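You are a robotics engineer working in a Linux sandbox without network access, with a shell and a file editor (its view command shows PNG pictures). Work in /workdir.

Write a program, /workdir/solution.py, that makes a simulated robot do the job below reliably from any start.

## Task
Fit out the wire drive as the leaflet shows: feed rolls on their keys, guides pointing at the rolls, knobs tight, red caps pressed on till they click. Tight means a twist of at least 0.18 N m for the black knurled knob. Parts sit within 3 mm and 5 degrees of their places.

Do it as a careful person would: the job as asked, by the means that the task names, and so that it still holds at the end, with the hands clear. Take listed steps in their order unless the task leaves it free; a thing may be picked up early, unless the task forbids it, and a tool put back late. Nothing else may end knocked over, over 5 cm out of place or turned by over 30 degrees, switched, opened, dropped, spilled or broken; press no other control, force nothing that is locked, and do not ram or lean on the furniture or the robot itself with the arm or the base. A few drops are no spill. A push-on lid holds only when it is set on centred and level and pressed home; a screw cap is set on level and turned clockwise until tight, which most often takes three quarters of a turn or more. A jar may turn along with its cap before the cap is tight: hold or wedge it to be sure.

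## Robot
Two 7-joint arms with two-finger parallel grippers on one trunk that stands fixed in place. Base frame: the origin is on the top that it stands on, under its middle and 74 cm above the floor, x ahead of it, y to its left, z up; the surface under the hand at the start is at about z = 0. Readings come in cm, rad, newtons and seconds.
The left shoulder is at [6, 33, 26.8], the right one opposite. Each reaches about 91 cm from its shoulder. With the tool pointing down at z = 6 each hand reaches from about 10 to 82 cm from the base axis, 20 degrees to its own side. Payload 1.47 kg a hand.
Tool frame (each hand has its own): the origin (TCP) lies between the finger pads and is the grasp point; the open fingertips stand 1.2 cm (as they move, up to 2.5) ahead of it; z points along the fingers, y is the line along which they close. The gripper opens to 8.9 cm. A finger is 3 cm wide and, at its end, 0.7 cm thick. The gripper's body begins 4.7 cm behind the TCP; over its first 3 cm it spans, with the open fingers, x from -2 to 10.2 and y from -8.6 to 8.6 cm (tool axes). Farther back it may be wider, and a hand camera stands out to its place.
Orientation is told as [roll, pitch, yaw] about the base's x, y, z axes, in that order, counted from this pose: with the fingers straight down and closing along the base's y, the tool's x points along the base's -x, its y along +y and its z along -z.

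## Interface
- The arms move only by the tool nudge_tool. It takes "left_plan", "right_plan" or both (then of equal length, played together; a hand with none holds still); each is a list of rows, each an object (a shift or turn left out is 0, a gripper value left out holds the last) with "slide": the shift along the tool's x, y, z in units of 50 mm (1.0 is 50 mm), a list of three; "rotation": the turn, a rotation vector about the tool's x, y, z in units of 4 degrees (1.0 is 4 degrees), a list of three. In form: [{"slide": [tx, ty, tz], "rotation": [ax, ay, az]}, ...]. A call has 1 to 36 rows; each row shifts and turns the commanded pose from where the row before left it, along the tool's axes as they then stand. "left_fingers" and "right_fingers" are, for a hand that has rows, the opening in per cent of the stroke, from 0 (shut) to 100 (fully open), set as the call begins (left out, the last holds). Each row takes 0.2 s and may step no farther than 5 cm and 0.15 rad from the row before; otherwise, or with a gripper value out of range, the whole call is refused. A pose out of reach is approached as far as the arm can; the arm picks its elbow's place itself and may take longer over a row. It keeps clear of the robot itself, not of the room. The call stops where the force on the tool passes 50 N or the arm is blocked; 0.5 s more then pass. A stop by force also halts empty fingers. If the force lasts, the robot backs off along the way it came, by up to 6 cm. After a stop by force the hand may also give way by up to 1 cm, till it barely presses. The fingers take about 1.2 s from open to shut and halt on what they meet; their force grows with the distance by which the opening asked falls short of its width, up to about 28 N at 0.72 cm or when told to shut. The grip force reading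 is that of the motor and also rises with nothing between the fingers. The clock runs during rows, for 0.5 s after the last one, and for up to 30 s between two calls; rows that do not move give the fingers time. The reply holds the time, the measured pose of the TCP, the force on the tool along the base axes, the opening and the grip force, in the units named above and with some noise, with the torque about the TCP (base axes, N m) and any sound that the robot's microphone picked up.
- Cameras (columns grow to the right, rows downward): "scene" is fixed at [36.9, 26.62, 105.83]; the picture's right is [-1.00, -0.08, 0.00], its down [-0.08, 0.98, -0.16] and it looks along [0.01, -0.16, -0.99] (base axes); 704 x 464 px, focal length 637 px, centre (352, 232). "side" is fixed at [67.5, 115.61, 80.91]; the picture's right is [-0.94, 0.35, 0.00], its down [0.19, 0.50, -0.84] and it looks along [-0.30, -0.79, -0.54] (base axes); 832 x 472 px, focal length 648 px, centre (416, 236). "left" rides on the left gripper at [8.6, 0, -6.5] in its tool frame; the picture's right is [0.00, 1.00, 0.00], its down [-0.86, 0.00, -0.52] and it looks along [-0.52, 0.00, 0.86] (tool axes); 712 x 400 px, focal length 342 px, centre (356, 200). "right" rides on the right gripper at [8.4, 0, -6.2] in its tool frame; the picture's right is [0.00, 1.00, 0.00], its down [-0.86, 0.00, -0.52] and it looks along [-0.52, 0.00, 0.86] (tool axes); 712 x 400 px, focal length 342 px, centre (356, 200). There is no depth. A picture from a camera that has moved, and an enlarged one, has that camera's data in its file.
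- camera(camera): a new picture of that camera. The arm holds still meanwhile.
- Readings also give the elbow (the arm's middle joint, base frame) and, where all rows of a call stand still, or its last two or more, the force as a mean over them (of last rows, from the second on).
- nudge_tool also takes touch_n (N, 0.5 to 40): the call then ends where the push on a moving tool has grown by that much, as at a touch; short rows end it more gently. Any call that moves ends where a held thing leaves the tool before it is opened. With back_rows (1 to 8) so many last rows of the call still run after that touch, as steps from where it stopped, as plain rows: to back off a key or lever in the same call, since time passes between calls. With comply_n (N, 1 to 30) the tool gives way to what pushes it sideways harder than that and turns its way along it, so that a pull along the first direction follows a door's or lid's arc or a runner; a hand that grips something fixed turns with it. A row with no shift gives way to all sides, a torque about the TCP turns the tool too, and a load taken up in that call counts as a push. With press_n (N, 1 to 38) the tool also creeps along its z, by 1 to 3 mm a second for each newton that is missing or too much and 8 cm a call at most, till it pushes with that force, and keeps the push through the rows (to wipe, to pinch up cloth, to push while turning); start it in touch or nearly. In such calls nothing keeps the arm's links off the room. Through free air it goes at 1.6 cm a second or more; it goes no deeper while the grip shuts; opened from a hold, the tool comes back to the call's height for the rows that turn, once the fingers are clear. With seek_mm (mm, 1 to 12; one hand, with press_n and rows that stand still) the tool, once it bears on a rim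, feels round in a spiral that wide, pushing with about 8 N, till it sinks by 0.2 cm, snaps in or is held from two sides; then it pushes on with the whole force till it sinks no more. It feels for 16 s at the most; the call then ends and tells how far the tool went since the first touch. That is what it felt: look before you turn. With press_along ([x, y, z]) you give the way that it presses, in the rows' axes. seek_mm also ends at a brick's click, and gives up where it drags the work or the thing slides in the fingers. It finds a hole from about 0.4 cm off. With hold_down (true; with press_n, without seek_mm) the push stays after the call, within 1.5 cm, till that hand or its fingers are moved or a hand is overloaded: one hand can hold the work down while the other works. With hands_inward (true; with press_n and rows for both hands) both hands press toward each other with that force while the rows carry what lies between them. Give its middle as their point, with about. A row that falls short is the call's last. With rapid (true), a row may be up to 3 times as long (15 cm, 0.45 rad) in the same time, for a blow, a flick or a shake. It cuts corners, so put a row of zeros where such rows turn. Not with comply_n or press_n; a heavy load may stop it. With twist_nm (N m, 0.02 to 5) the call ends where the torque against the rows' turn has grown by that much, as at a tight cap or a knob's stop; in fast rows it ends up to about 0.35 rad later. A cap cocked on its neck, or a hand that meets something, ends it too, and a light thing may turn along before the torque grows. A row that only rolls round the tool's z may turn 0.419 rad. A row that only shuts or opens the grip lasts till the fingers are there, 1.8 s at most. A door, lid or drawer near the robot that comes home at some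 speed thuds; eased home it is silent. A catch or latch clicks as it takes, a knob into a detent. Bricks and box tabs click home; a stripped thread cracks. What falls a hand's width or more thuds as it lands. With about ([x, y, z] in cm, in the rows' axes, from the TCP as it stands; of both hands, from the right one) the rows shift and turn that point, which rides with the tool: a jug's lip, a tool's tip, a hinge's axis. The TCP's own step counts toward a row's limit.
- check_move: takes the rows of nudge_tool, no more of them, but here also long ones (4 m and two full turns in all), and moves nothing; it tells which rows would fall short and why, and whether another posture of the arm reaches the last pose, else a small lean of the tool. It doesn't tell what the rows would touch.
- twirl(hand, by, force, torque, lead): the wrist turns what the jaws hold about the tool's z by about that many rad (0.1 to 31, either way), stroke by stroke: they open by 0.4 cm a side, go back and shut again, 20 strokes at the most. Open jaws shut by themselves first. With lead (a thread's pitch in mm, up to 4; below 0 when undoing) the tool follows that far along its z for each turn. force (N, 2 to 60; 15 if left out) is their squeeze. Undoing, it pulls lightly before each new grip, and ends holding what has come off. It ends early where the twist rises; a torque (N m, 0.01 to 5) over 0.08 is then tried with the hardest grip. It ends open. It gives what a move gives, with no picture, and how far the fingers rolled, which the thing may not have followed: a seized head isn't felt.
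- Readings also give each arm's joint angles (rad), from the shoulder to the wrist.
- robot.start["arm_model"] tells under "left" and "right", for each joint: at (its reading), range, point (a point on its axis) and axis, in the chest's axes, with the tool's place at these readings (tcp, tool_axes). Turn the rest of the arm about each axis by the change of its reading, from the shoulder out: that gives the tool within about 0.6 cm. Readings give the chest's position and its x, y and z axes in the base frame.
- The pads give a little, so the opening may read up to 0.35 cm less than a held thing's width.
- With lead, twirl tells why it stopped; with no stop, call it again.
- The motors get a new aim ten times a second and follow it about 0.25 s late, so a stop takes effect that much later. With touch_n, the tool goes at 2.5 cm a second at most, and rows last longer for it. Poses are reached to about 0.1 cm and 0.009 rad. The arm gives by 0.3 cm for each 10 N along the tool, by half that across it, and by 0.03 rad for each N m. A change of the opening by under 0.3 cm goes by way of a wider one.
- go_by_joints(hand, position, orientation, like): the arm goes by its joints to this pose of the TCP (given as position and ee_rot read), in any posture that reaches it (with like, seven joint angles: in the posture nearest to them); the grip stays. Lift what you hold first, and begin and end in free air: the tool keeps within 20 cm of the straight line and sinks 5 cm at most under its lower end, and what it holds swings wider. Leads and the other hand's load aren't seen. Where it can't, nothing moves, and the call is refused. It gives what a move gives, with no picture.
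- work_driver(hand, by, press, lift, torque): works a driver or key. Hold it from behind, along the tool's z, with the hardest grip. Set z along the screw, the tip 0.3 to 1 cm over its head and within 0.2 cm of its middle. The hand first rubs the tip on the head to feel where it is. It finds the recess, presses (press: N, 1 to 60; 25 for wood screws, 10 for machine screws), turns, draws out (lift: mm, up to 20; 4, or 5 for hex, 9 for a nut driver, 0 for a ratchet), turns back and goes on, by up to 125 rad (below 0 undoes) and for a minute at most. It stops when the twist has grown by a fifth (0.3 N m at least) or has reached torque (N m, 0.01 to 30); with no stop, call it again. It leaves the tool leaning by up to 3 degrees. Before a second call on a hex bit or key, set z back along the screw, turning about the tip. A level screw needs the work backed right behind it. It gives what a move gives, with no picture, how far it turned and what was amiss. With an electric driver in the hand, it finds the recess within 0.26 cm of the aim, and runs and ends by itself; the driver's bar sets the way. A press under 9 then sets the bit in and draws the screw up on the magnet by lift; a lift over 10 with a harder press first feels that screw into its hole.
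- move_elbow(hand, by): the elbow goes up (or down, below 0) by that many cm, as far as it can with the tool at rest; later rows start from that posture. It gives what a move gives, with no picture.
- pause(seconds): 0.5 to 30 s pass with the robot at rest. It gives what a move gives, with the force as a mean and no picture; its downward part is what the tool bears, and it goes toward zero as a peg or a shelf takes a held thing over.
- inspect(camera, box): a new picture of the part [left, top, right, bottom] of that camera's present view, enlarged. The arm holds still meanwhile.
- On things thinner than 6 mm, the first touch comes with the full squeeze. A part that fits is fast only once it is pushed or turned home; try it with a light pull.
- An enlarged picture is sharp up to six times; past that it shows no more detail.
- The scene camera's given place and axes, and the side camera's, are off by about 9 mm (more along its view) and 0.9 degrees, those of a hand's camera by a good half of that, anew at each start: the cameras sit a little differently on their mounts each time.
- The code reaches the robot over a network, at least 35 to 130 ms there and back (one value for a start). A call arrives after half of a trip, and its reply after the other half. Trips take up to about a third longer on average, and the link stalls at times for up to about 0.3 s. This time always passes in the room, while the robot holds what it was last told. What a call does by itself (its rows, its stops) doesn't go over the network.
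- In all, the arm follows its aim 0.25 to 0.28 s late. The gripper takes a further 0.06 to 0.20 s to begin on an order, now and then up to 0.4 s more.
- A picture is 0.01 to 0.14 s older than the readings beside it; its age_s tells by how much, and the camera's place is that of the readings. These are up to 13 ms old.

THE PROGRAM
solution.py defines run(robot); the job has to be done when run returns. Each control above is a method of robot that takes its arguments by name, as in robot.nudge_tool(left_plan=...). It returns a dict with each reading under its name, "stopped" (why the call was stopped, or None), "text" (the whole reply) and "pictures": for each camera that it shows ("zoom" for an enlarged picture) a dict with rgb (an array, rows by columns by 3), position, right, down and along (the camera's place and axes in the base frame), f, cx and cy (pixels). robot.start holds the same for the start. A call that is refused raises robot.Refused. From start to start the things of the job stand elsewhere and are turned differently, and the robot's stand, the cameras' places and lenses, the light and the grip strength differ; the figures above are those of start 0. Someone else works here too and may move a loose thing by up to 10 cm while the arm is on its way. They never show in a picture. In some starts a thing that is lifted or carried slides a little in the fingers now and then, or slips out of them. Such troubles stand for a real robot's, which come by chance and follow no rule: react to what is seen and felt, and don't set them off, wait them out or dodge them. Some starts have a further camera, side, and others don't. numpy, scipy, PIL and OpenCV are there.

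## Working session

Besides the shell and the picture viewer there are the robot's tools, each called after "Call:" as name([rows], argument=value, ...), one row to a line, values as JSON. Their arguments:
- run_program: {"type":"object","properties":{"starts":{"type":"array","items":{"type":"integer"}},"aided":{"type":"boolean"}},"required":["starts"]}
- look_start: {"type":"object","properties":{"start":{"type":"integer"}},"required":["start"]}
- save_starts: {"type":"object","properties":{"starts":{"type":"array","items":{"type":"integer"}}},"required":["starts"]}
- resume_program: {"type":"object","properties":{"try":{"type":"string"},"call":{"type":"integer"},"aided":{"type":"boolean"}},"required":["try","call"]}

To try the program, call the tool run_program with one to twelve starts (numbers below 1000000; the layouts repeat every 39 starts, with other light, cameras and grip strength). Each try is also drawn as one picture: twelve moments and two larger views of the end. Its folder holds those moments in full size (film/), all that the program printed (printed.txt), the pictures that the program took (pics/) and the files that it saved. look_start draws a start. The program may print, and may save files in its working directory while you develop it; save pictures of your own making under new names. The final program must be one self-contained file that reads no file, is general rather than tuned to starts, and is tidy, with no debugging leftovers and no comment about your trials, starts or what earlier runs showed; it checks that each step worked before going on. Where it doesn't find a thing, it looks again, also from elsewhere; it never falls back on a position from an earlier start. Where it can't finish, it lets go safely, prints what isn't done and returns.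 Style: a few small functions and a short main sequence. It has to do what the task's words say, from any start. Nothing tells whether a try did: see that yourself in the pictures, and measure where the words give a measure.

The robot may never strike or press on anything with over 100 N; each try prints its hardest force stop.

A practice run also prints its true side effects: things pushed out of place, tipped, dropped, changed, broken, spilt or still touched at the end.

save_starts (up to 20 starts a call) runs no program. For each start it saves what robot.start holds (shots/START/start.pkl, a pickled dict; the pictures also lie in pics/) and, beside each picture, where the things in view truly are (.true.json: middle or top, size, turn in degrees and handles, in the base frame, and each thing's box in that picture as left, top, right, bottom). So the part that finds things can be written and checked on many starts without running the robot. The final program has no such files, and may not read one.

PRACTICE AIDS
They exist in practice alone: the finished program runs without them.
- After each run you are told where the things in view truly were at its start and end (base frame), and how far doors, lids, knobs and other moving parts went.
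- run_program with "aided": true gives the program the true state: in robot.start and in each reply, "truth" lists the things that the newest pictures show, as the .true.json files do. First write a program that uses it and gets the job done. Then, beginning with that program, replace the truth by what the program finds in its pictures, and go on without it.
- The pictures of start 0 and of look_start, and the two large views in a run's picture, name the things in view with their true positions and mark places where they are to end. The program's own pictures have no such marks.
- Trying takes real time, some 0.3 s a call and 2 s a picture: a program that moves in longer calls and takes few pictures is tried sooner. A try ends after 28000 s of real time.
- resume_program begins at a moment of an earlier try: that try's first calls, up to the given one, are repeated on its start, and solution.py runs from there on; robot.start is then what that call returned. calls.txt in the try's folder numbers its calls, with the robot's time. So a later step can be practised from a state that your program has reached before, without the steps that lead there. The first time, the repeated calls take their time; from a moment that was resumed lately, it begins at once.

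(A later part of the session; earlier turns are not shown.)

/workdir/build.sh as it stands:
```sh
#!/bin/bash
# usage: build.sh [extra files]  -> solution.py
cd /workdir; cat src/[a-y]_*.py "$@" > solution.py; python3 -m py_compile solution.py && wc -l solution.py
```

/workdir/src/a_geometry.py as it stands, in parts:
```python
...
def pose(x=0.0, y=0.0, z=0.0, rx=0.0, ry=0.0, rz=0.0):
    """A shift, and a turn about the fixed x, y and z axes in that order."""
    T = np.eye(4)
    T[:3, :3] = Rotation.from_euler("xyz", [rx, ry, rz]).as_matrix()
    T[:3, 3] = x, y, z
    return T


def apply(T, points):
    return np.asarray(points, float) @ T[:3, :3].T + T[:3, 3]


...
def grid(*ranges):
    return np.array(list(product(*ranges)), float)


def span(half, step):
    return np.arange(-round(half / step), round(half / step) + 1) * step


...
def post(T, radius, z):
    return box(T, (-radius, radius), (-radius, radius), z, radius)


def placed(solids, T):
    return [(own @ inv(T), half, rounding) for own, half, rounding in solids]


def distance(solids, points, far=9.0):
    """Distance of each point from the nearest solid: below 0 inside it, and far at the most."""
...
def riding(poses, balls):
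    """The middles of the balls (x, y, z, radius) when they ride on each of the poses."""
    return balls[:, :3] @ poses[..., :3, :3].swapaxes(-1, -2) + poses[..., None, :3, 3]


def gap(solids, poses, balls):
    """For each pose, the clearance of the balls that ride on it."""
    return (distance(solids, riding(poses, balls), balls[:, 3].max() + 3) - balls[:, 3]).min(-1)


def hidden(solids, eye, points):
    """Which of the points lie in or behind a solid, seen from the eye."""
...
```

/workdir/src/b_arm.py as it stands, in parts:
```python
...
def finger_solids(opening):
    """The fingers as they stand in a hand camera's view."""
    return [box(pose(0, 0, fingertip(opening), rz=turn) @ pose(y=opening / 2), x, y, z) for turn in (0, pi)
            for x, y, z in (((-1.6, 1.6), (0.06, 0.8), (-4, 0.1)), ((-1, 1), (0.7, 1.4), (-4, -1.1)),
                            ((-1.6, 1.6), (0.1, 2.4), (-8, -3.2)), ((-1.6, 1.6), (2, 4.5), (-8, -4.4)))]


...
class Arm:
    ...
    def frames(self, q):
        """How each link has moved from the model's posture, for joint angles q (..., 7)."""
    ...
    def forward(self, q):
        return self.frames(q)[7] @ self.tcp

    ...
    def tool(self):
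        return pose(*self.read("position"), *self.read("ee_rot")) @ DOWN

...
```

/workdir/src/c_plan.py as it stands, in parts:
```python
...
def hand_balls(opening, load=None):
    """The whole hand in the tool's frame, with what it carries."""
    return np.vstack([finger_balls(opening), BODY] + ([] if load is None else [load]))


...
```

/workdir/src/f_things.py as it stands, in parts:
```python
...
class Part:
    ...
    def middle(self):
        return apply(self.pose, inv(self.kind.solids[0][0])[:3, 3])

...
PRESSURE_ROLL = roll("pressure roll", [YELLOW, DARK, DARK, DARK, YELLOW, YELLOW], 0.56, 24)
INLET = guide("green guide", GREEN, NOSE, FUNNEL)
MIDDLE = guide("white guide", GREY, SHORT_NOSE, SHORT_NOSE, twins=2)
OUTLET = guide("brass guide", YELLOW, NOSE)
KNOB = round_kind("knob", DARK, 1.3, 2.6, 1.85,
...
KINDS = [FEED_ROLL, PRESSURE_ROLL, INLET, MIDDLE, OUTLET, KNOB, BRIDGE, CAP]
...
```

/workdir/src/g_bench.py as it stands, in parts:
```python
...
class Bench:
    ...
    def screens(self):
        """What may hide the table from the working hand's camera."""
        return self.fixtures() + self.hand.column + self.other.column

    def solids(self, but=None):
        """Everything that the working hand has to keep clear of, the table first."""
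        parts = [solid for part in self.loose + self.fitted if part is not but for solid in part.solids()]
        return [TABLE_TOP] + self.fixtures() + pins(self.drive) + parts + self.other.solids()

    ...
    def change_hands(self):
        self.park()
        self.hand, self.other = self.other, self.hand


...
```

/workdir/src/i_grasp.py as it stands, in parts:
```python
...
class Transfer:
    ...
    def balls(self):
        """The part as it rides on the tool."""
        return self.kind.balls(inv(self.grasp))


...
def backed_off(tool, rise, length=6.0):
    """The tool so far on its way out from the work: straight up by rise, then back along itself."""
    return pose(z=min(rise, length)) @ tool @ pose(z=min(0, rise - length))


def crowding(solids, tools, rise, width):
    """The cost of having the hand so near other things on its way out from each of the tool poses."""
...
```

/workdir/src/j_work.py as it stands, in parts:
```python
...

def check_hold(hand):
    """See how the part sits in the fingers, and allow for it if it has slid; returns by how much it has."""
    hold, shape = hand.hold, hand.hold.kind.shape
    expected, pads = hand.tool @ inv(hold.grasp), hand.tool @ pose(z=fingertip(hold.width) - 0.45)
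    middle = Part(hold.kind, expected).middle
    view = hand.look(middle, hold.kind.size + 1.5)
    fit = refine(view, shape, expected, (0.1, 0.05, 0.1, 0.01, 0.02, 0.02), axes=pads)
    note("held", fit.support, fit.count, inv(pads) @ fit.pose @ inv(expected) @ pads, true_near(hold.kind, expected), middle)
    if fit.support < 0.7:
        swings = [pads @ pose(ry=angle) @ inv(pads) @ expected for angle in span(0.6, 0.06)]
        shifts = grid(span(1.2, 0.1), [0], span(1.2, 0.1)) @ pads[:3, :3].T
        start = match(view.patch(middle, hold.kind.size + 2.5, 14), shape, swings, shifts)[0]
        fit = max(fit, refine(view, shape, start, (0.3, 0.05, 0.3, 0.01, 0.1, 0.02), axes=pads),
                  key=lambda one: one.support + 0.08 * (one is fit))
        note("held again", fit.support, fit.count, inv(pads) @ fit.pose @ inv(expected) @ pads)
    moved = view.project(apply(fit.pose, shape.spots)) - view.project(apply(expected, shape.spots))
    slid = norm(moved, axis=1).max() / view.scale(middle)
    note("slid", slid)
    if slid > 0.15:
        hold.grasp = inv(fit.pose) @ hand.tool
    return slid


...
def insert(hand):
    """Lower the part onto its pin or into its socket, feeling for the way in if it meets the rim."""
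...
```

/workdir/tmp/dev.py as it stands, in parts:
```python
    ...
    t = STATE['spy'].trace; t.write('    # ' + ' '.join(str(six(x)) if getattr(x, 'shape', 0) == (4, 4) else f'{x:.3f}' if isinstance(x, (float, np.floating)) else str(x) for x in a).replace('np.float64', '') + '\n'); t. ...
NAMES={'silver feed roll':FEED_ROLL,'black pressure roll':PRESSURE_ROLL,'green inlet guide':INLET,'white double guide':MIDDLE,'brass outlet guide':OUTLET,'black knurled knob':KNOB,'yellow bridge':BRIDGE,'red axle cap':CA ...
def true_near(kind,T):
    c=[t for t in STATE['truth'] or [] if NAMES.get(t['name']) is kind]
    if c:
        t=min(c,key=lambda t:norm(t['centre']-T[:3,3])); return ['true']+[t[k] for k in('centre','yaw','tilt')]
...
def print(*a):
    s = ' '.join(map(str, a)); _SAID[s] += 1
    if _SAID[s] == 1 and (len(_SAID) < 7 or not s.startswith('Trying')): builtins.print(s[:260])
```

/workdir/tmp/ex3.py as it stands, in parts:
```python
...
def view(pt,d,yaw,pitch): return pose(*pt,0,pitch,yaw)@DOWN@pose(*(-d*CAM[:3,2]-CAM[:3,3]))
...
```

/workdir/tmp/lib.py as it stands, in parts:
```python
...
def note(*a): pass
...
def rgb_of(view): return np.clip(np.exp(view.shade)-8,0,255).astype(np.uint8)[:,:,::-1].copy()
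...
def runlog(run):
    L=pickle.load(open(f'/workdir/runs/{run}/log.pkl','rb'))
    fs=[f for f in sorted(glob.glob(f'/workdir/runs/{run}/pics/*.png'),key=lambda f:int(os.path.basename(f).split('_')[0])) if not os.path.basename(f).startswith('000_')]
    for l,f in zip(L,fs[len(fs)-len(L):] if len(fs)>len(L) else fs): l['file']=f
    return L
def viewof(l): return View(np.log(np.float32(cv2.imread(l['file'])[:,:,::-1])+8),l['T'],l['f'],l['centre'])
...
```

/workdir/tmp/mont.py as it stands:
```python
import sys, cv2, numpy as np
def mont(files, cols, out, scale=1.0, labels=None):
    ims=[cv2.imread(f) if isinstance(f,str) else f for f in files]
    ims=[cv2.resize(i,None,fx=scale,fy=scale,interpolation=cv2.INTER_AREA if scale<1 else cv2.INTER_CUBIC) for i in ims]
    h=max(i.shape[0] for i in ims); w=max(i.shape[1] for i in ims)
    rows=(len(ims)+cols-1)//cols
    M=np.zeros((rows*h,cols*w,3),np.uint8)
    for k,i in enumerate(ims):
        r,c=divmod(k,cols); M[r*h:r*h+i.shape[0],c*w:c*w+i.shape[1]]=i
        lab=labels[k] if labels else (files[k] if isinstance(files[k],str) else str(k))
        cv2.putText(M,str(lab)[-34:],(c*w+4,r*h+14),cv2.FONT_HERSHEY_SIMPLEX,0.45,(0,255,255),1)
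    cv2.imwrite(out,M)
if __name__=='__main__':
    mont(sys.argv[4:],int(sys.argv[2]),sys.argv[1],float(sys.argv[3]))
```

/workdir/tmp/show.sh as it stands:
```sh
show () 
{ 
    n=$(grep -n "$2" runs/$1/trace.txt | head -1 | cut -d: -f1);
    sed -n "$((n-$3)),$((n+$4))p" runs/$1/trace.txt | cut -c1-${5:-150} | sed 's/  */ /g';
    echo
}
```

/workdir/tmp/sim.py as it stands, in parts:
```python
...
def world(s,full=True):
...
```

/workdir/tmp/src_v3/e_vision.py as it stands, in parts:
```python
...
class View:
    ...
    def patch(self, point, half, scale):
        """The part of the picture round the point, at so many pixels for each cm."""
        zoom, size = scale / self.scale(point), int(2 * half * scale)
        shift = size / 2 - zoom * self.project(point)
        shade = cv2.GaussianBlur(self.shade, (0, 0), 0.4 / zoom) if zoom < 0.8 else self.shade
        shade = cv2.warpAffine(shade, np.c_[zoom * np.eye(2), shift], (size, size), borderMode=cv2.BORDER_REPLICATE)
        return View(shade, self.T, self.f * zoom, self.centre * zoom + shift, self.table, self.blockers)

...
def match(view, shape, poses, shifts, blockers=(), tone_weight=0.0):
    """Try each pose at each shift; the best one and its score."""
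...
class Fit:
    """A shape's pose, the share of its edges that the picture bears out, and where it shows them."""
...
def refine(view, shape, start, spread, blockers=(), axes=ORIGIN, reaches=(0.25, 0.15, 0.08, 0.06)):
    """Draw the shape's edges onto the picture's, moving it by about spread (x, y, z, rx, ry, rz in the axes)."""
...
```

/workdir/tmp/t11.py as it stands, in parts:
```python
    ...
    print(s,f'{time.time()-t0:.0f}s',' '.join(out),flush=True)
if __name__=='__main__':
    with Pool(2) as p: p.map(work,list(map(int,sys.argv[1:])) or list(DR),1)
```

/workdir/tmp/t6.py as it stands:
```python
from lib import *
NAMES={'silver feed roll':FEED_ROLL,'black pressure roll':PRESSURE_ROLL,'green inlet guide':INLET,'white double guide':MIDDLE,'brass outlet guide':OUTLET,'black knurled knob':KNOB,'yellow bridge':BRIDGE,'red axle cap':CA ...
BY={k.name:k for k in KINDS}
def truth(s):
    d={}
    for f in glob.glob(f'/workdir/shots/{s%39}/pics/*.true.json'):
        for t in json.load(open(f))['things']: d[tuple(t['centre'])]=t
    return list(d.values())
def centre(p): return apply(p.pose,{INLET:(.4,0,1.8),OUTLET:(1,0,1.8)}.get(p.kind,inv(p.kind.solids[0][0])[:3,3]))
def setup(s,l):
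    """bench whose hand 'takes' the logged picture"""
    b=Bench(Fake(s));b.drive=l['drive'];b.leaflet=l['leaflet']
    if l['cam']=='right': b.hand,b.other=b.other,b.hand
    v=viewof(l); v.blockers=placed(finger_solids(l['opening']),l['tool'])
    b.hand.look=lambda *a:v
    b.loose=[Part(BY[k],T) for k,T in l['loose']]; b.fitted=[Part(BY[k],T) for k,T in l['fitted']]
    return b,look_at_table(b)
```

```bash
cd /workdir; cat tmp/sim.py | head -60; cat > tmp/t16.py <<'EOF'
from lib import *
L=runlog('021_start13'); ims=[]
for k in (147,148,169,170):
    l=L[k]; v=viewof(l); ims.append(cv2.resize(rgb_of(v),(712,400)))
cv2.imwrite('tmp/o.png',np.vstack([np.hstack(ims[:2]),np.hstack(ims[2:])]))
EOF
python3 tmp/t16.py; grep -h "# held \|# slid" runs/02[01]_*/trace.txt runs/015_*/trace.txt | python3 -c "
import sys,re
import numpy as np
L=[l.strip() for l in sys.stdin]
for i,l in enumerate(L):
    if l.startswith('# held') and 'again' not in l and 'true' in l:
        n=[float(x) for x in re.findall(r'-?\d+\.?\d*',l)]
        d=np.array(n[8:11])-np.array(n[13:16])
        sl=[x for x in L[i+1:i+3] if 'slid' in x][0]
        if abs(d[2])>0.15 or n[12]>2 or float(sl.split()[-1])>0.15 or 'again' in L[i+1]: print(n[0],int(n[1]),'true-exp',d.round(2),'tilt',n[12],'|',n[2:8],'|',L[i+1][13:] if 'again' in L[i+1] else '',sl[2:])
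" | sed 's/  */ /g'
```

```text
from t6 import *
DR=pickle.load(open('/workdir/tmp/drives2.pkl','rb'))
def setq(h,q,opening=None):
    T=h.forward(q); r=dict(h.reply); n=h.name
    r[n+'_joint angles']=q; r[n+'_position']=T[:3,3]; r[n+'_ee_rot']=Rotation.from_matrix((T@DOWN)[:3,:3]).as_euler('xyz')
    if opening is not None: r[n+'_width']=opening
    h.reply=r
SW=[]
Arm.swing=lambda s,q:(setq(s,q),SW.append(s.tool),True)[2]
Arm.nudge=lambda s,*a,**k:None
def part_of(t,side=1):
    k=NAMES[t['name']]; rest=k.rests[0] if t['tilt']<10 else k.rests[side]
    c={INLET:(.4,0,1.8),OUTLET:(1,0,1.8)}.get(k,inv(k.solids[0][0])[:3,3])
    T=pose(rz=np.radians(t['yaw']))@rest
    return Part(k,pose(*(np.array(t['centre'])-apply(T,c)))@T)
def world(s,full=True):
    b=Bench(Fake(s)); b.drive=DR[s][0]
    b.hand,b.other=sorted((b.hand,b.other),key=lambda h:apart(h.foot,b.drive))
    b.change_hands(); b.change_hands(); SW.clear()
    if full:
        T=[t for t in truth(s) if t['name']=='leaflet']
        b.leaflet=pose(*T[0]['centre'][:2],rz=np.radians(T[0]['yaw']))@pose(y=-9.65) if T else b.drive@pose(0,19,-PLATE)
        b.loose=[part_of(t,DR[s][2].get(t['name'],1)) for t in truth(s) if t['name']!='leaflet']
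    return b
0.943 88 true-exp [0.76 0.76 0.2 ] tilt 0.0 | [-0.04, 0.001, -0.062, 0.121, -1.291, 0.003] | slid 0.115
0.976 126 true-exp [-0.16 -0.38 0. ] tilt 90.0 | [-0.051, 0.009, 0.042, -0.171, 0.538, -0.173] | slid 0.044
0.747 79 true-exp [-0.03 0.03 -0.22] tilt 1.0 | [-0.041, 0.014, 0.26, -0.308, 0.208, -0.083] | slid 0.207
0.951 123 true-exp [0.17 0.27 0.01] tilt 90.0 | [-0.084, 0.014, 0.123, 0.053, 0.056, -0.022] | slid 0.046
0.92 88 true-exp [-0.04 1.03 -0.04] tilt 0.0 | [0.012, -0.01, 0.151, 0.29, -0.739, 0.201] | slid 0.154
0.878 90 true-exp [0.01 0.03 0.01] tilt 3.0 | [-0.155, 0.019, 0.081, -0.686, 0.285, 0.658] | slid 0.119
0.808 104 true-exp [-0.02 0.05 -0.13] tilt 3.0 | [-0.04, 0.018, 0.118, 0.091, -0.132, -0.326] | slid 0.071
1.0 69 true-exp [0.6 0.66 0.17] tilt 0.0 | [-0.073, -0.002, 0.022, 0.051, -0.592, -0.088] | slid 0.062
0.558 104 true-exp [ 0.02 0.01 -0.51] tilt 0.0 | [-0.042, -0.004, 0.081, 0.261, 0.419, -0.009] | 0.962 104 [-0.061 0.006 0.543 -0.076 -2.272 0.022] slid 0.413
0.918 85 true-exp [0.02 1.11 0.21] tilt 0.0 | [0.013, -0.004, -0.041, -0.033, -1.468, -0.009] | slid 0.078
0.761 88 true-exp [-0.02 -0.35 -0.33] tilt 0.0 | [0.051, -0.011, 0.166, -0.199, -0.432, 0.149] | slid 0.192
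0.882 85 true-exp [-0.02 1.09 0.17] tilt 0.0 | [-0.003, 0.003, -0.028, -0.006, -1.431, 0.306] | slid 0.077
0.721 104 true-exp [-0.04 0.21 -0.13] tilt 2.0 | [0.029, -0.01, 0.234, 0.327, 2.188, -0.247] | slid 0.200
0.953 127 true-exp [ 0.26 -0.29 -0.02] tilt 90.0 | [-0.08, 0.003, 0.075, -0.132, 0.469, -0.114] | slid 0.047
0.869 84 true-exp [ 0.02 0.01 -0.32] tilt 1.0 | [0.135, 0.014, 0.048, 0.255, -0.847, -1.403] | slid 0.177
0.98 102 true-exp [-0.18 0.03 -0.26] tilt 2.0 | [-0.017, 0.004, 0.158, 0.074, -1.636, 0.174] | slid 0.137
0.636 66 true-exp [-0.02 1.02 -0.39] tilt 2.0 | [-0.155, 0.001, 0.138, -0.447, 1.259, -0.36] | 0.924 66 [-0.064 0.007 0.603 -0.107 2.535 -0.017] slid 0.421
0.654 78 true-exp [ 0.13 -0.03 -0.33] tilt 1.0 | [-0.01, 0.01, 0.097, 0.086, 0.371, -0.074] | 0.768 82 [ 0.919 -0.009 -0.436 -0.013 -22.389 0.156] slid 1.027
0.671 82 true-exp [-0.32 0.06 -0.94] tilt 32.0 | [0.041, -0.005, 0.006, 0.093, -0.404, 0.084] | 0.671 82 [ 0.041 -0.005 0.006 0.093 -0.404 0.084] slid 0.057
0.921 151 true-exp [-0.02 0.01 -0.21] tilt 3.0 | [0.048, 0.019, 0.128, -0.006, -1.234, -0.169] | slid 0.160
0.989 88 true-exp [0.75 0.74 0.25] tilt 0.0 | [-0.033, -0.005, -0.067, -0.102, -1.296, -0.062] | slid 0.113
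0.96 126 true-exp [-0.42 -0.23 0. ] tilt 90.0 | [-0.087, 0.023, 0.106, -0.128, 0.157, -0.041] | slid 0.055
0.93 100 true-exp [-0.64 -0.76 0.01] tilt 90.0 | [-0.167, -0.003, 0.179, 0.179, -0.106, -0.523] | slid 0.053
0.721 104 true-exp [ 0. -0. -0.07] tilt 3.0 | [0.014, -0.022, 0.055, -0.053, 0.124, 0.269] | slid 0.057
0.902 92 true-exp [-0.59 0.56 0.26] tilt 0.0 | [-0.068, -0.038, 0.02, 0.189, -0.327, 0.117] | slid 0.066
0.8 80 true-exp [-0.04 0.01 -0.34] tilt 1.0 | [-0.01, -0.019, 0.237, -0.262, 0.46, 0.2] | slid 0.189
0.804 92 true-exp [ 0.01 -0.42 -0.36] tilt 0.0 | [0.124, -0.002, 0.039, 0.458, -2.197, 0.097] | slid 0.170
0.93 86 true-exp [-0.02 1.01 0.21] tilt 0.0 | [-0.029, 0.002, -0.02, 0.017, -1.205, -0.019] | slid 0.081
0.946 111 true-exp [-0.45 0.89 0.01] tilt 90.0 | [-0.077, 0.024, 0.148, 0.165, 1.009, -0.464] | slid 0.050
0.91 100 true-exp [-0.75 -0.57 0.01] tilt 90.0 | [-0.123, 0.011, 0.107, -0.243, 1.012, -0.324] | slid 0.050
0.91 100 true-exp [ 0.08 -0.92 0.03] tilt 90.0 | [-0.114, 0.016, 0.139, -0.052, 0.474, -0.064] | slid 0.056
0.5 126 true-exp [ 0.04 0.04 -0.4 ] tilt 0.0 | [-0.046, 0.007, 0.043, -0.049, -0.026, 0.042] | 0.960 126 [ 0.052 0.002 0.402 0.056 -0.057 0.055] slid 0.370
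0.957 69 true-exp [-0.73 0.63 0.22] tilt 0.0 | [-0.119, 0.012, 0.01, 0.259, -0.225, 0.178] | slid 0.093
0.797 79 true-exp [-0.01 0.03 -0.25] tilt 0.0 | [-0.041, 0.011, 0.225, 0.123, 0.81, 0.165] | slid 0.181
0.953 64 true-exp [-0.01 -0.08 0.16] tilt 1.0 | [-0.129, 0.014, -0.051, 0.029, 0.837, 0.196] | slid 0.161
0.985 65 true-exp [-0.04 0.04 0.17] tilt 0.0 | [-0.063, 0.011, -0.051, 0.276, 0.238, 0.149] | slid 0.098
0.985 65 true-exp [-0.09 -0.06 0.2 ] tilt 0.0 | [-0.119, 0.013, -0.08, -0.008, 0.159, 0.202] | slid 0.163
0.985 65 true-exp [-0.02 0.05 0.19] tilt 0.0 | [-0.118, 0.017, -0.064, 0.068, -0.028, 0.238] | slid 0.147
0.662 65 true-exp [-0.09 -0.02 0.28] tilt 0.0 | [-0.039, 0.018, 0.076, 0.047, -1.144, 0.245] | 0.985 65 [-0.118 0.015 -0.184 -0.081 0.087 0.237] slid 0.251
0.985 65 true-exp [-0.03 -0.01 0.2 ] tilt 0.0 | [-0.094, 0.014, -0.053, 0.146, 0.412, 0.219] | slid 0.127
1.0 69 true-exp [-0.59 0.62 0.23] tilt 0.0 | [-0.061, 0.013, -0.0, 0.211, -0.544, 0.017] | slid 0.065
```

View /workdir/tmp/o.png

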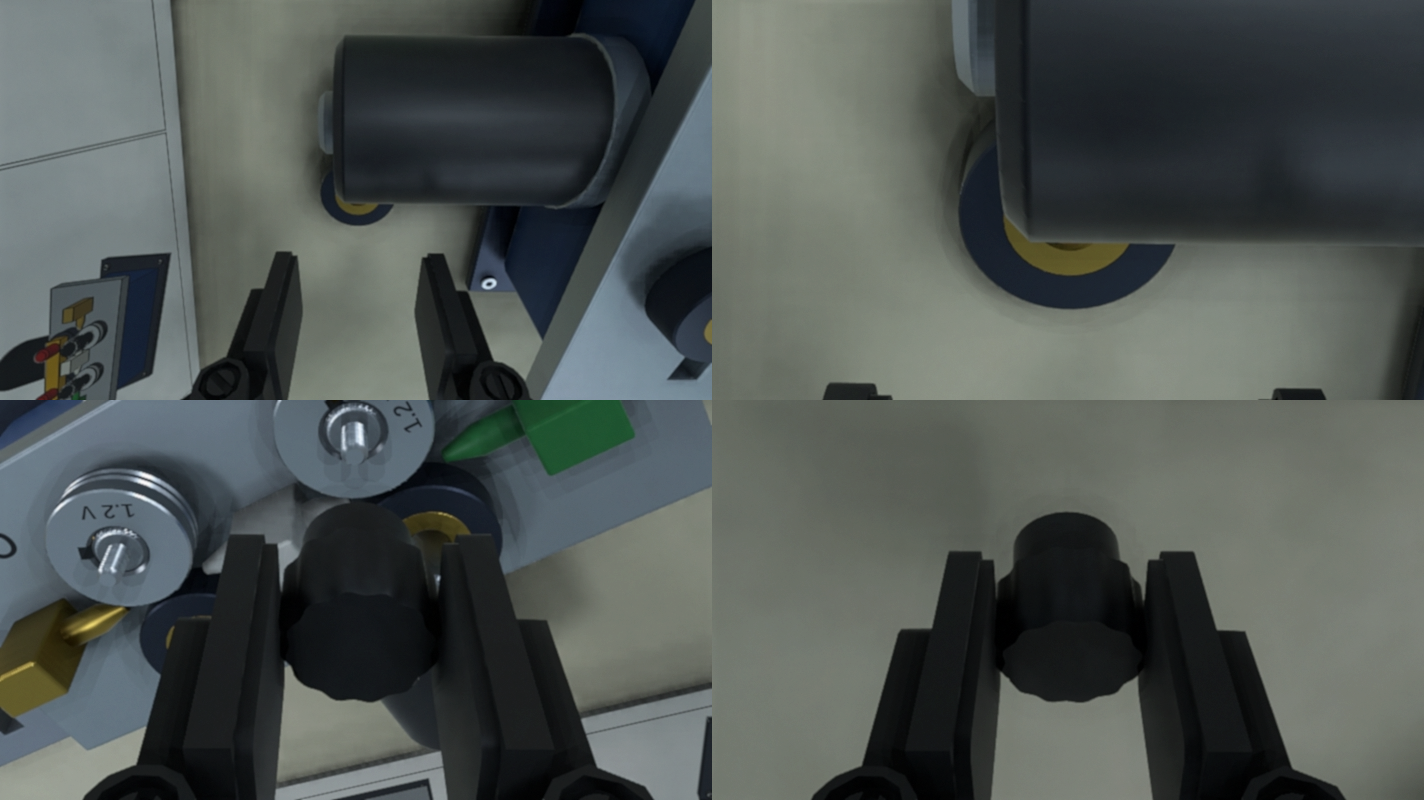

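```bash
cd /workdir; grep -n "60\.[0-9]*\] " runs/021_start13/trace.txt | head -4 | cut -c1-120;  grep -n "60\.[0-9]*\] " runs/021_start8/trace.txt | head -8 | cut -c1-120; cat > tmp/t17.py <<'EOF'
from sim import *
for s,pos,qs in ((13,None,[[1.255,0.627,0.001,1.331,0,1.184,1.523],[1.277,0.648,0,1.304,0,1.19,1.609]]),(8,None,[[0.991,1.253,0.832,0.672,-0.253,1.309,1.543],[1.043,1.309,0.838,0.64,-0.29,1.315,1.657]])):
    b=world(s,False); b.change_hands(); print(b.hand.name,b.other.parked,b.other.forward(b.other.parked)[:3,3])
    h=b.hand
    for turn in ([b.other.parked[0]] if s==8 else [t for t in span(2.8,.1) if norm(b.other.forward(np.r_[t,b.other.parked[1:]])[:2,3]-[9.7,-42.3])<.7]):
      b.other.parked[0]=turn
      for q in qs:
        q=np.array(q); fr=h.frames(q); S=b.other.solids()
        print(s,turn,h.forward(q)[:3,3],[(link,round(float((distance(S,riding(fr[link],balls),20)-balls[:,3]).min()),1)) for link,balls in h.links], gap(S,h.forward(q)[None],hand_balls(3.2)))
EOF
cd tmp; python3 t17.py
```

```text
5:4 go_by  6.7 [9.63, -42.34, 60.08] [0.054, 0.002, 0.346] [-0.7, -0.3, 1.0] 8.86  dq 0.00 
14:13 go_by  23.8 [9.67, 23.58, 60.05] [0.047, -0.035, 1.037] [-0.7, -0.1, -0.2] 8.88  dq 0.03 
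28:27 go_by  47.7 [9.74, 23.67, 60.06] [-0.042, 0.033, -2.103] [-0.3, -0.2, -0.3] 8.88  dq 0.08 
36:34 go_by  63.1 [15.57, 36.07, 60.09] [0.023, 0.052, 0.758] [-0.4, -0.5, 0.2] 8.88  dq 0.03 
5:4 go_by  6.7 [10.56, -42.0, 60.01] [0.035, 0.042, -0.438] [1.2, 0.5, 0.0] 8.87  dq 0.05 
22:21 go_by  33.7 [10.29, 24.01, 60.07] [-0.045, 0.032, -2.105] [-1.7, 0.5, 0.0] 8.86  dq 0.13 
29:27 go_by  47.3 [15.35, 36.91, 60.07] [0.025, 0.058, 0.822] [-0.5, 0.6, -1.0] 8.86  dq 0.09 
359:270 go_by  466.2 [10.55, -42.03, 60.05] [0.035, 0.045, -0.435] [0.1, 0.2, -0.1] 2.04  dq 0.02 
360:271 nudge {'left_fingers': 35.96} 468.6 [15.25, 36.93, 60.05] [0.024, 0.058, 0.822] [0.1, -0.3, 0.1] 3.23  
445:317 nudge {'right_fingers': 35.96} 784.7 [10.56, -41.99, 60.03] [0.035, 0.046, -0.431] [0.2, 0.0, -0.2] 3.25  
637:463 go_by  1198.2 [10.6, -41.98, 60.13] [0.035, 0.042, -0.438] [0.7, -0.4, -0.1] 0.0  dq 0.02 
left [-1.2   -0.6    0.     1.3    0.     2.5    1.595] [  9.656 -42.386  60.065]
13 -1.2000000000000002 [ 25.728 -27.548  17.025] [(7, 2.4), (2, 15.2), (2, 15.0), (3, 15.0), (4, 15.5), (5, 9.4), (5, 10.3), (6, 4.4), (6, 4.2)] [2.433]
13 -1.2000000000000002 [ 24.58  -28.393  16.778] [(7, 1.0), (2, 15.2), (2, 15.0), (3, 15.0), (4, 15.5), (5, 8.4), (5, 9.1), (6, 3.2), (6, 2.8)] [0.98]
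left [-1.1   -0.6    0.     1.3    0.     2.5    2.477] [ 10.566 -41.983  60.048]
8 -1.1 [ 17.262 -39.041  12.039] [(7, 2.1), (2, 15.2), (2, 15.0), (3, 15.0), (4, 15.5), (5, 9.7), (5, 11.0), (6, 5.9), (6, 5.0)] [2.141]
8 -1.1 [ 14.618 -39.1     9.006] [(7, 1.3), (2, 15.2), (2, 15.0), (3, 15.0), (4, 15.5), (5, 7.5), (5, 8.6), (6, 3.4), (6, 3.2)] [1.263]
```

```bash
cd /workdir; sed -n '441,500p' runs/021_start8/trace.txt | grep -v "REFUSED\|halving" | cut -c1-150 | sed 's/  */ /g'; . tmp/show.sh;  show 021_start10 "FAILED there is no" 6 3 170;  show 021_start10 "FAILED the feed" 4 1 170; show 021_start5 "FAILED the knob" 4 1 170; grep -n "found\|measured" runs/021_start5/trace.txt | grep -i "knob" | cut -c1-150
```

```text
 # plan right 10.819 [ 12.9 -40.854 2.868 180. -60.161 150. ] [-26. -10. -7.8 0. 0. 126.893]
314 go_by 778.9 [45.05, -14.49, 33.92] [-0.024, 0.164, 0.4] [-0.3, 1.4, 0.3] 3.22 dq 0.01 
315 go_by 781.2 [43.68, 21.82, 53.04] [0.084, -0.001, 0.587] [-0.5, 0.4, 0.0] 3.22 dq 0.08 
316 go_by 783.5 [15.34, 36.93, 59.99] [0.023, 0.051, 0.822] [-0.9, 0.6, 0.2] 3.22 dq 0.09 
317 nudge {'right_fingers': 35.96} 784.7 [10.56, -41.99, 60.03] [0.035, 0.046, -0.431] [0.2, 0.0, -0.2] 3.25 
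318 go_by 786.3 [26.06, -45.14, 46.91] [-0.074, 0.333, -0.378] [0.5, -0.4, -0.5] 3.25 dq 0.02 
319 go_by 787.9 [28.68, -47.8, 24.84] [-0.058, 0.682, -0.422] [0.7, -0.5, 0.4] 3.25 dq 0.01 
320 go_by 789.5 [16.39, -42.83, 6.53] [0.0, 1.054, -0.525] [-0.6, 0.0, 0.5] 3.25 dq 0.02 
321 nudge 790.3 [16.41, -42.84, 6.55] [0.0, 1.05, -0.524] [0.1, 1.0, -0.5] 3.25 
322 camer pic 80
323 inspe pic 81
 # measured 0.831 [ 11.302 -39.966 0. 0. 0. 0. ] was [ 11.363 -39.967 0. 0. 0. 0. ] ['true', [11.3, -40.0, 1.
324 nudge {'touch_n': 5} 792.9 [13.73, -41.38, 4.75] [0.0, 1.052, -0.524] [0.1, -1.1, 0.2] 3.25 {'right hand out of reach, approached as far as the a
325 nudge {'touch_n': 4} 795.3 [13.66, -41.38, 4.66] [0.0, 1.05, -0.524] [-0.6, 0.4, 0.1] 3.25 
326 nudge {'right_fingers': 43.26} 796.5 [13.66, -41.38, 4.65] [0.0, 1.05, -0.524] [-0.9, -0.3, 0.9] 3.85 
327 nudge {'touch_n': 12} 798.0 [13.66, -41.35, 5.92] [0.0, 1.05, -0.524] [0.0, 0.0, 0.3] 3.85 
328 nudge 799.4 [17.23, -43.36, 8.24] [0.0, 1.05, -0.524] [0.0, 0.3, 0.2] 3.85 
 # FAILED the fingers did not get the knob
329 go_by 801.9 [20.72, -45.91, 21.84] [-0.003, 0.545, -0.578] [0.3, -0.1, 0.0] 3.85 dq 0.02 
330 nudge 802.8 [20.73, -45.91, 21.81] [-0.003, 0.547, -0.578] [0.1, -0.5, 0.5] 3.85 
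331 camer pic 82
332 inspe pic 83
333 inspe pic 84
 # found knob [ 11.339 -39.968 0. 0. 0. 0. ] 0.780
 # plan right 11.001 [ 12.226 -41.505 2.868 180. -60.161 120. ] [-26. -10. -7.8 0. 0. 131.108]
334 nudge {'right_fingers': 35.96} 823.5 [20.71, -45.89, 21.84] [-0.003, 0.547, -0.578] [0.5, -0.6, 0.2] 3.24 
335 go_by 827.3 [15.53, -48.05, 15.8] [-0.019, -0.836, 2.264] [1.0, 0.0, -0.8] 3.24 dq 0.10 
336 go_by 831.1 [14.3, -45.0, 6.52] [0.005, 1.049, -1.044] [0.9, 0.9, -0.4] 3.24 dq 0.03 
337 nudge 831.9 [14.3, -45.02, 6.54] [0.001, 1.049, -1.047] [-0.1, -0.7, -1.3] 3.24 
338 camer pic 85
339 inspe pic 86
 # measured 0.820 [ 11.341 -39.965 0. 0. 0. 0. ] was [ 11.339 -39.968 0. 0. 0. 0. ] ['true', [11.3, -40.0, 1.
340 nudge {'touch_n': 5} 835.0 [12.22, -41.53, 4.17] [0.001, 1.049, -1.047] [0.3, -0.1, -0.1] 3.24 
341 nudge {'touch_n': 4} 836.9 [12.28, -41.54, 2.84] [0.001, 1.049, -1.047] [0.4, -0.7, -0.6] 3.24 
342 nudge {'right_fingers': 0.0} 838.1 [12.28, -41.54, 2.84] [0.001, 1.049, -1.047] [-0.2, -0.3, 0.8] 2.6 
343 nudge {'touch_n': 12} 839.6 [12.27, -41.57, 4.1] [0.001, 1.049, -1.047] [-0.3, -0.2, -0.5] 2.6 
344 nudge 841.0 [14.35, -45.03, 6.46] [0.001, 1.049, -1.047] [-0.5, -0.5, -0.1] 2.6 
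345 go_by 842.7 [12.45, -47.76, 16.92] [-0.428, 0.986, -1.525] [0.3, -0.5, -1.0] 2.6 dq 0.02 
346 go_by 843.9 [12.92, -46.94, 21.84] [-0.573, 0.935, -1.714] [-0.2, 0.3, -0.4] 2.6 dq 0.10 
347 go_by 845.0 [13.55, -46.12, 24.08] [-0.634, 0.901, -1.793] [-0.2, 0.1, -0.3] 2.6 dq 0.15 
348 nudge {'touch_n': 15} 846.9 [14.37, -45.03, 25.96] [-0.679, 0.871, -1.866] [-0.4, 0.2, -0.4] 2.6 
349 go_by 848.8 [33.2, -28.76, 19.63] [-0.241, 0.859, -0.909] [-0.3, 0.6, -0.4] 2.6 dq 0.01 
350 go_by 851.4 [24.43, 4.94, 18.98] [0.004, 1.051, -0.325] [-0.2, 0.0, -0.1] 2.6 dq 0.01 
351 go_by 852.5 [24.45, 4.91, 8.11] [0.005, 1.051, -0.323] [0.5, 0.3, -0.3] 2.6 dq 0.01 
352 nudge 854.3 [23.2, 5.36, 7.34] [0.003, 1.051, -0.324] [-0.6, -0.1, -0.4] 2.6 
353 inspe pic 87
 # held 0.744 82 [-0.009 -0.002 0.017 0.088 -0.348 -0.093] ['true', [21.5, 5.9, 5.8], 112.0, 0] [21.463 5.951 5.802]
 # slid 0.017
354 nudge {'touch_n': 6} 855.8 [23.13, 5.46, 6.15] [0.003, 1.051, -0.324] [0.4, 0.4, -0.8] 2.6 
355 nudge {'touch_n': 2} 861.4 [23.31, 5.39, 2.82] [0.003, 1.051, -0.326] [0.3, 0.8, -0.1] 2.6 stopped in row 25 (right hand): the force on the tool c
 # lowered [ 0.087 -0.08 -0.018 0.092 -0.045 -0.025]
356 nudge {'right_fingers': 35.96} 862.6 [23.31, 5.39, 2.82] [0.003, 1.051, -0.326] [-0.3, -0.3, -0.6] 3.14 
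 # found white guide [ 66.361 -29.487 -0. 0. 0. -164.317] 0.890
 # ===== 0 feed roll
 # plan left 3.577 [ 19.263 -19.512 2.736 180. 0. 180. ] [ -3.4 -1.9 0.28 0. 0. -91. ]
115 go_by 226.3 [40.83, -60.65, 47.5] [-0.093, 0.031, 1.199] [0.4, -0.1, 0.1] 8.86 dq 0.16 
116 go_by 228.5 [9.63, -42.33, 60.04] [0.031, 0.044, -0.555] [0.6, 0.1, 0.2] 8.86 dq 0.02 
117 nudge {'left_fingers': 47.19} 230.1 [-3.12, 28.71, 60.03] [0.045, 0.039, -1.885] [-0.3, -0.6, -0.2] 4.21 
 # FAILED there is no clear way for the left arm
 # plan left 4.248 [ 9.33 -17.983 2.946 180. -14.324 -60. ] [ -3.4 -1.9 0.28 0. 0. -91. ]
118 nudge {'left_fingers': 47.19} 253.3 [-3.12, 28.71, 60.03] [0.045, 0.039, -1.885] [-0.5, 1.6, -1.0] 4.21 
119 go_by 266.4 [2.51, -3.82, 58.89] [-0.203, 0.253, 0.028] [1.0, -0.1, -1.0] 4.21 dq 0.09 

156 nudge 339.0 [19.22, -19.68, 8.74] [-0.002, 0.0, -0.262] [-0.1, 0.3, 0.7] 4.2 
157 camer pic 65
158 inspe pic 66
 # measured 0.000 [ 19.713 -18.462 0. 0. 0. 0. ] was [ 18.663 -19.512 0. 0. 0. 0. ] ['true', [19.1, -14.1, 0.6], 125.0, 0]
 # FAILED the feed roll is not where it was seen
159 go_by 342.5 [17.98, -7.37, 8.7] [0.0, -0.001, -0.262] [-0.5, -0.8, -0.2] 4.2 dq 0.01 

298 go_by 744.6 [8.61, 23.21, 60.07] [0.033, -0.045, 1.122] [-0.6, -0.4, 1.0] 3.23 dq 0.03 
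299 go_by 746.2 [1.81, 23.81, 60.03] [0.061, -0.005, -0.323] [0.6, -0.1, -0.5] 3.23 dq 0.03 
300 go_by 747.8 [-3.04, 28.71, 60.01] [0.045, 0.029, -1.761] [0.7, 0.1, -0.7] 3.23 dq 0.05 
301 nudge {'right_fingers': 0.0} 749.2 [13.73, -39.48, 60.05] [0.033, 0.051, -0.129] [-0.2, -0.9, -0.1] 0.0 
 # FAILED the knob lies where the hands cannot get at it
302 go_by 752.2 [24.76, -40.85, 43.43] [0.028, 0.288, -0.085] [0.9, -0.2, -0.1] 0.0 dq 0.00 

67:    # found knob [ 23.653 -24.861   0.      0.      0.      0.   ] 0.716
84:    # found knob [27.724 -3.172  0.     0.     0.     0.   ] 0.742
400:    # found knob [ 42.257 -33.423   0.      0.      0.      0.   ] 0.786
```

```bash
cd /workdir; cp -r src tmp/src_v4; python3 - <<'EOF'
import sys
sys.path.insert(0,'tmp'); from sub import sub
sub('j','''    if fit.support < 0.7:
        swings = [pads @ pose(ry=angle) @ inv(pads) @ expected for angle in span(0.6, 0.06)]
        shifts = grid(span(1.2, 0.1), [0], span(1.2, 0.1)) @ pads[:3, :3].T
        start = match(view.patch(middle, hold.kind.size + 2.5, 14), shape, swings, shifts)[0]
        fit = max(fit, refine(view, shape, start, (0.3, 0.05, 0.3, 0.01, 0.1, 0.02), axes=pads),
                  key=lambda one: one.support + 0.08 * (one is fit))
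        note("held again", fit.support, fit.count, inv(pads) @ fit.pose @ inv(expected) @ pads)
''','''    for aside, swing, handicap in ((0.2, 0, 0.03), (1.2, 0.6, 0.18)):
        if fit.support < 0.8:
            swings = [pads @ pose(ry=angle) @ inv(pads) @ expected for angle in span(swing, 0.06)]
            shifts = grid(span(aside, 0.1), [0], span(1.2, 0.1)) @ pads[:3, :3].T
            start = match(view.patch(middle, hold.kind.size + 2.5, 14), shape, swings, shifts)[0]
            other = refine(view, shape, start, (0.1, 0.05, 0.3, 0.01, 0.02 + swing / 8, 0.02), axes=pads)
            fit = other if other.support > fit.support + handicap else fit
            note("held again", other.support, fit.count, inv(pads) @ other.pose @ inv(expected) @ pads)
''')
sub('a','''def distance(solids''','''def grown(solids, by):
    return [(own, half + by, rounding + by) for own, half, rounding in solids]


def distance(solids''')
sub('b','''        return self.column + [post(pose(*apply(T, ball[:3])), ball[3], (-ball[3], ball[3]))
                              for T, balls in groups for ball in balls[::max(1, len(balls) // 2)]]''','''        return grown(self.column + [post(pose(*apply(T, ball[:3])), ball[3], (-ball[3], ball[3]))
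                                    for T, balls in groups for ball in balls[::max(1, len(balls) // 2)]], GUARD)''')
sub('b','radius[link > 4] - 1.8)','radius[link > 4] - GUARD)')
sub('b','''STROKE = 8.9
''','''STROKE = 8.9
GUARD = 1.8  # the distance that the robot keeps from itself
''')
sub('h','''    if score < 0.3 or distance(screens, Part(kind, T).middle[None])[0] < 0.4:''','''    x, y, z = Part(kind, T).middle
    if score < 0.3 or distance(screens, np.array([[x, y, 0.4 if z < 1.9 else z]]))[0] < 0.4:''')
sub('i','''                cost[:] = crowding(solids + hand.column + placed(kind.solids[1:], T), T @ tools, rise, width)
''','''                cost[:] = crowding(solids + hand.column + placed(kind.solids[1:], T), T @ tools, rise, width)
        eyes = (backed_off(part.pose @ tools, rises[0]) @ hand.mount)[:, :3, 3]
        costs[0] += 3 * hidden(bench.screens(), part.middle + (0, 0, 0.5), eyes)
''')
EOF
cat > tmp/t18.py <<'EOF'
from lib import *
import re
from multiprocessing import Pool
KN={k.name:k for k in KINDS}
TN={'silver feed roll':'feed roll','black pressure roll':'pressure roll','green inlet guide':'green guide','white double guide':'white guide','brass outlet guide':'brass guide','black knurled knob':'knob','yellow bridge':'bridge','red axle cap':'cap'}
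class H: pass
def work(run):
    out=[]
    for l in runlog(run):
        if l['tag']!='check_hold': continue
        k=KN[l['hold'][0]]; h=H(); h.tool=l['tool']; h.hold=H(); h.hold.kind=k; h.hold.grasp=l['hold'][1].copy(); h.hold.width=min((w for _,w in k.pinches),key=lambda w:abs(w-l['opening']))
        v=viewof(l); v.blockers=placed(finger_solids(l['opening']),l['tool']); h.look=lambda *a:v
        N=[]; globals()['note']=lambda *a:N.append(a)
        before=h.tool@inv(h.hold.grasp); s=check_hold(h); after=h.tool@inv(h.hold.grasp)
        c={INLET:(.4,0,1.8),OUTLET:(1,0,1.8)}.get(k,inv(k.solids[0][0])[:3,3])
        ts=[t for t in l['truth'] or [] if TN.get(t['name'])==k.name]
        if not ts: continue
        t=min(ts,key=lambda t:norm(t['centre']-apply(before,c)))
        e0,e1=t['centre']-apply(before,c),t['centre']-apply(after,c)
        if norm(e1)>0.2 or s>0.15: out.append(f"{run} {l['k']} {k.name} before {e0.round(2)} after {e1.round(2)} tilt {t['tilt']}/{np.degrees(np.arccos(after[2,2].clip(-1,1))):.0f} sup {[round(float(n[1]),2) for n in N if n[0].startswith('held')]} slid {s:.2f}")
    return out
if __name__=='__main__':
    with Pool(2) as p:
        for o in p.map(work,[os.path.basename(r) for r in sorted(sum((glob.glob(f'/workdir/runs/{a}_*') for a in sys.argv[1:]),[]))],1):
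            for x in o: print(re.sub(' +',' ',x))
EOF
export OMP_NUM_THREADS=1; cd tmp; time python3 t18.py 020 021
```

```text
020_start18 67 brass guide before [0.05 0.05 0.2 ] after [0.05 0.05 0.2 ] tilt 0/0 sup [] slid 0.12
020_start2 92 knob before [-0.03 0.03 -0.22] after [-0.11 0.14 0.16] tilt 1/0 sup [] slid 0.25
020_start28 74 brass guide before [-0.04 0.03 -0.04] after [-0.03 0.03 0.12] tilt 0/1 sup [] slid 0.15
020_start6 63 brass guide before [-0.11 -0.05 0.17] after [-0.11 -0.05 0.17] tilt 0/0 sup [] slid 0.06
020_start7 48 feed roll before [ 0.02 0.01 -0.51] after [ 0.02 0.02 -0.04] tilt 0/1 sup [] slid 0.38
020_start7 68 brass guide before [0.02 0.11 0.21] after [0.02 0.11 0.21] tilt 0/0 sup [] slid 0.08
020_start8 53 green guide before [-0.02 0.05 -0.33] after [-0.02 -0.08 0.21] tilt 0/0 sup [] slid 0.36
020_start9 44 feed roll before [-0.04 0.21 -0.13] after [ 0.04 -0.05 -0. ] tilt 2/2 sup [] slid 0.38
020_start9 79 white guide before [ 0.02 0.01 -0.32] after [ 0.1 -0.08 -0.27] tilt 1/1 sup [] slid 0.18
021_start13 141 feed roll before [-0.18 0.03 -0.26] after [-0.18 0.03 -0.26] tilt 2/0 sup [] slid 0.14
021_start13 165 brass guide before [-0.02 0.02 -0.39] after [-0.02 -0.25 0.08] tilt 2/1 sup [] slid 0.39
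021_start13 169 knob before [ 0.13 -0.03 -0.33] after [-0.05 0.05 0.1 ] tilt 1/0 sup [] slid 0.21
021_start13 170 knob before [-0.32 0.06 -0.94] after [-0.32 0.06 -0.94] tilt 32/0 sup [] slid 0.06
021_start13 191 bridge before [-0.02 0.01 -0.21] after [-0.01 0.06 -0.02] tilt 3/1 sup [] slid 0.16
021_start18 73 brass guide before [0.04 0.03 0.25] after [0.04 0.03 0.25] tilt 0/0 sup [] slid 0.11
021_start5 52 feed roll before [ 0.01 -0. -0.07] after [-0.04 -0.14 0.02] tilt 3/3 sup [] slid 0.27
021_start5 72 brass guide before [ 0.12 -0.15 0.26] after [ 0.12 -0.15 0.26] tilt 0/0 sup [] slid 0.07
021_start5 76 knob before [-0.03 0.01 -0.34] after [-0.04 -0.01 -0.1 ] tilt 1/1 sup [] slid 0.19
021_start8 65 green guide before [ 0.01 -0.02 -0.36] after [ 0.02 -0.09 -0.34] tilt 0/2 sup [] slid 0.17
021_start8 75 brass guide before [-0.01 0.01 0.21] after [-0.01 0.01 0.21] tilt 0/0 sup [] slid 0.08
real	0m8.864s
user	0m15.204s
sys	0m0.578s
```

```bash
cd /workdir; python3 - <<'EOF'
import sys
sys.path.insert(0,'tmp'); from sub import sub
sub('j','''    fit = refine(view, shape, expected, (0.1, 0.05, 0.1, 0.01, 0.02, 0.02), axes=pads)
    note("held", fit.support, fit.count, inv(pads) @ fit.pose @ inv(expected) @ pads, true_near(hold.kind, expected), middle)
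    for aside, swing, handicap in ((0.2, 0, 0.03), (1.2, 0.6, 0.18)):
        if fit.support < 0.8:
            swings = [pads @ pose(ry=angle) @ inv(pads) @ expected for angle in span(swing, 0.06)]
            shifts = grid(span(aside, 0.1), [0], span(1.2, 0.1)) @ pads[:3, :3].T
            start = match(view.patch(middle, hold.kind.size + 2.5, 14), shape, swings, shifts)[0]
            other = refine(view, shape, start, (0.1, 0.05, 0.3, 0.01, 0.02 + swing / 8, 0.02), axes=pads)
            fit = other if other.support > fit.support + handicap else fit
            note("held again", other.support, fit.count, inv(pads) @ other.pose @ inv(expected) @ pads)
''','''    small, fit = view.patch(middle, hold.kind.size + 2.5, 14), Fit(expected, -1)
    sunk, anywhere = grid([0], [0], span(0.5, 0.05) - 0.5), grid(span(1.2, 0.1), [0], span(1.2, 0.1)) @ pads[:3, :3].T
    for shifts, swing, handicap in ((np.zeros((1, 3)), 0, 0), (sunk, 0, 0.02), (anywhere, 0.6, 0.18)):
        if fit.support + handicap < 0.95:
            swings = [pads @ pose(ry=angle) @ inv(pads) @ expected for angle in span(swing, 0.06)]
            spread = 0.04 + swing / 3, 0.04, 0.1 + swing / 3, 0.01, 0.02 + swing / 8, 0.02
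            other = refine(view, shape, match(small, shape, swings, shifts)[0], spread, axes=pads)
            note("held", other.support, fit.count, inv(pads) @ other.pose @ inv(expected) @ pads, true_near(hold.kind, expected), middle)
            fit = other if other.support > fit.support + handicap else fit
''')
EOF
sed -i "s/N=\[\]; globals()\['note'\]=lambda \*a:N.append(a)/N=[]; check_hold.__globals__['note']=lambda *a:N.append(a)/" tmp/t18.py
export OMP_NUM_THREADS=1; cd tmp; time python3 t18.py 020 021
```

```text
020_start18 67 brass guide before [0.05 0.05 0.2 ] after [0.05 0.05 0.2 ] tilt 0/0 sup [0.97] slid 0.10
020_start2 92 knob before [-0.03 0.03 -0.22] after [-0.07 0.08 0.09] tilt 1/1 sup [0.73, 0.92] slid 0.24
020_start28 74 brass guide before [-0.04 0.03 -0.04] after [-0.03 0.03 0.12] tilt 0/1 sup [0.93] slid 0.15
020_start5 42 feed roll before [-0.02 0.05 -0.13] after [-0.03 0.04 0.02] tilt 3/3 sup [0.8, 0.94] slid 0.29
020_start6 63 brass guide before [-0.11 -0.05 0.17] after [-0.11 -0.05 0.17] tilt 0/0 sup [0.99] slid 0.06
020_start7 48 feed roll before [ 0.02 0.01 -0.51] after [-0. 0.01 -0.07] tilt 0/0 sup [0.55, 0.88] slid 0.37
020_start7 68 brass guide before [0.02 0.11 0.21] after [0.02 0.11 0.21] tilt 0/0 sup [0.94] slid 0.08
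020_start8 53 green guide before [-0.02 0.05 -0.33] after [-0.03 0.04 0.09] tilt 0/0 sup [0.78, 0.93] slid 0.35
020_start9 44 feed roll before [-0.04 0.21 -0.13] after [-0.01 0.11 0.13] tilt 2/3 sup [0.74, 0.89] slid 0.39
020_start9 79 white guide before [ 0.02 0.01 -0.32] after [0. 0.03 0.09] tilt 1/0 sup [0.85, 0.95] slid 0.31
021_start13 141 feed roll before [-0.18 0.03 -0.26] after [-0.18 0.03 -0.26] tilt 2/0 sup [0.97] slid 0.14
021_start13 165 brass guide before [-0.02 0.02 -0.39] after [-0.02 -0.07 0.01] tilt 2/1 sup [0.61, 0.88] slid 0.37
021_start13 169 knob before [ 0.13 -0.03 -0.33] after [ 0.07 -0.01 -0.08] tilt 1/1 sup [0.64, 0.73, 0.73] slid 0.17
021_start13 170 knob before [-0.32 0.06 -0.94] after [-0.32 0.06 -0.94] tilt 32/0 sup [0.72, 0.62, 0.69] slid 0.04
021_start13 191 bridge before [-0.02 0.01 -0.21] after [-0.01 0.05 0.04] tilt 3/2 sup [0.93, 0.95] slid 0.19
021_start18 73 brass guide before [0.04 0.03 0.25] after [0.04 0.03 0.25] tilt 0/0 sup [1.0] slid 0.10
021_start5 52 feed roll before [ 0.01 -0. -0.07] after [-0.03 -0.06 0.05] tilt 3/3 sup [0.72, 0.92] slid 0.28
021_start5 72 brass guide before [ 0.12 -0.15 0.26] after [ 0.12 -0.15 0.26] tilt 0/0 sup [0.9, 0.9] slid 0.07
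021_start5 76 knob before [-0.03 0.01 -0.34] after [-0.04 -0.01 -0.11] tilt 1/1 sup [0.8, 0.79] slid 0.19
021_start8 65 green guide before [ 0.01 -0.02 -0.36] after [-0. 0.04 0.09] tilt 0/0 sup [0.78, 0.97] slid 0.33
021_start8 75 brass guide before [-0.01 0.01 0.21] after [-0.01 0.01 0.21] tilt 0/0 sup [0.94] slid 0.07
real	0m12.380s
user	0m22.102s
sys	0m0.519s
```

```bash
cd /workdir; ./build.sh tmp/dev.py; tail -11 tmp/t11.out
```

```text
1651 solution.py
19 76s 8t45 5t14 2 1 3 4 2 7t14>1 11w>1 8w^65 4 2
20 52s F1 F4t14^60 F1 F1 F2 4 2 2 1 F5 F2 F4t14
21 108s 2 3 2 2 2 4 3 F1 4w 4 5t14 7w
22 110s 6t30 6wW^33 3 2 4 5t14 4W 4w 9t30>3W 5 3 5t14
23 44s 6t30 8t14w 2 2 3 4 2 4w 1 F5 3 3
24 64s F4t14 5w 2 5t14 2 4 2 1 7t14>1 4 3 2
26 50s 2 F1 F1 2 2 7 3 2 5w 4 3 F5t14
25 98s 2 7wW 3 3 3 4 5W 4w 11t60>3W F4 F3 F3
27 45s F2 F1^50 F1 F1 F2 F3 2 2 7t14>1 3 2 2
28 244s 4 3 2 2 [drag][drag]16t14w>10t60/30 4 3 4w 4w 4 3 3
29 289s 3 6w 2 5t14 12>13t60/30W 5 3 4w 4w 4 2 F5t14
```

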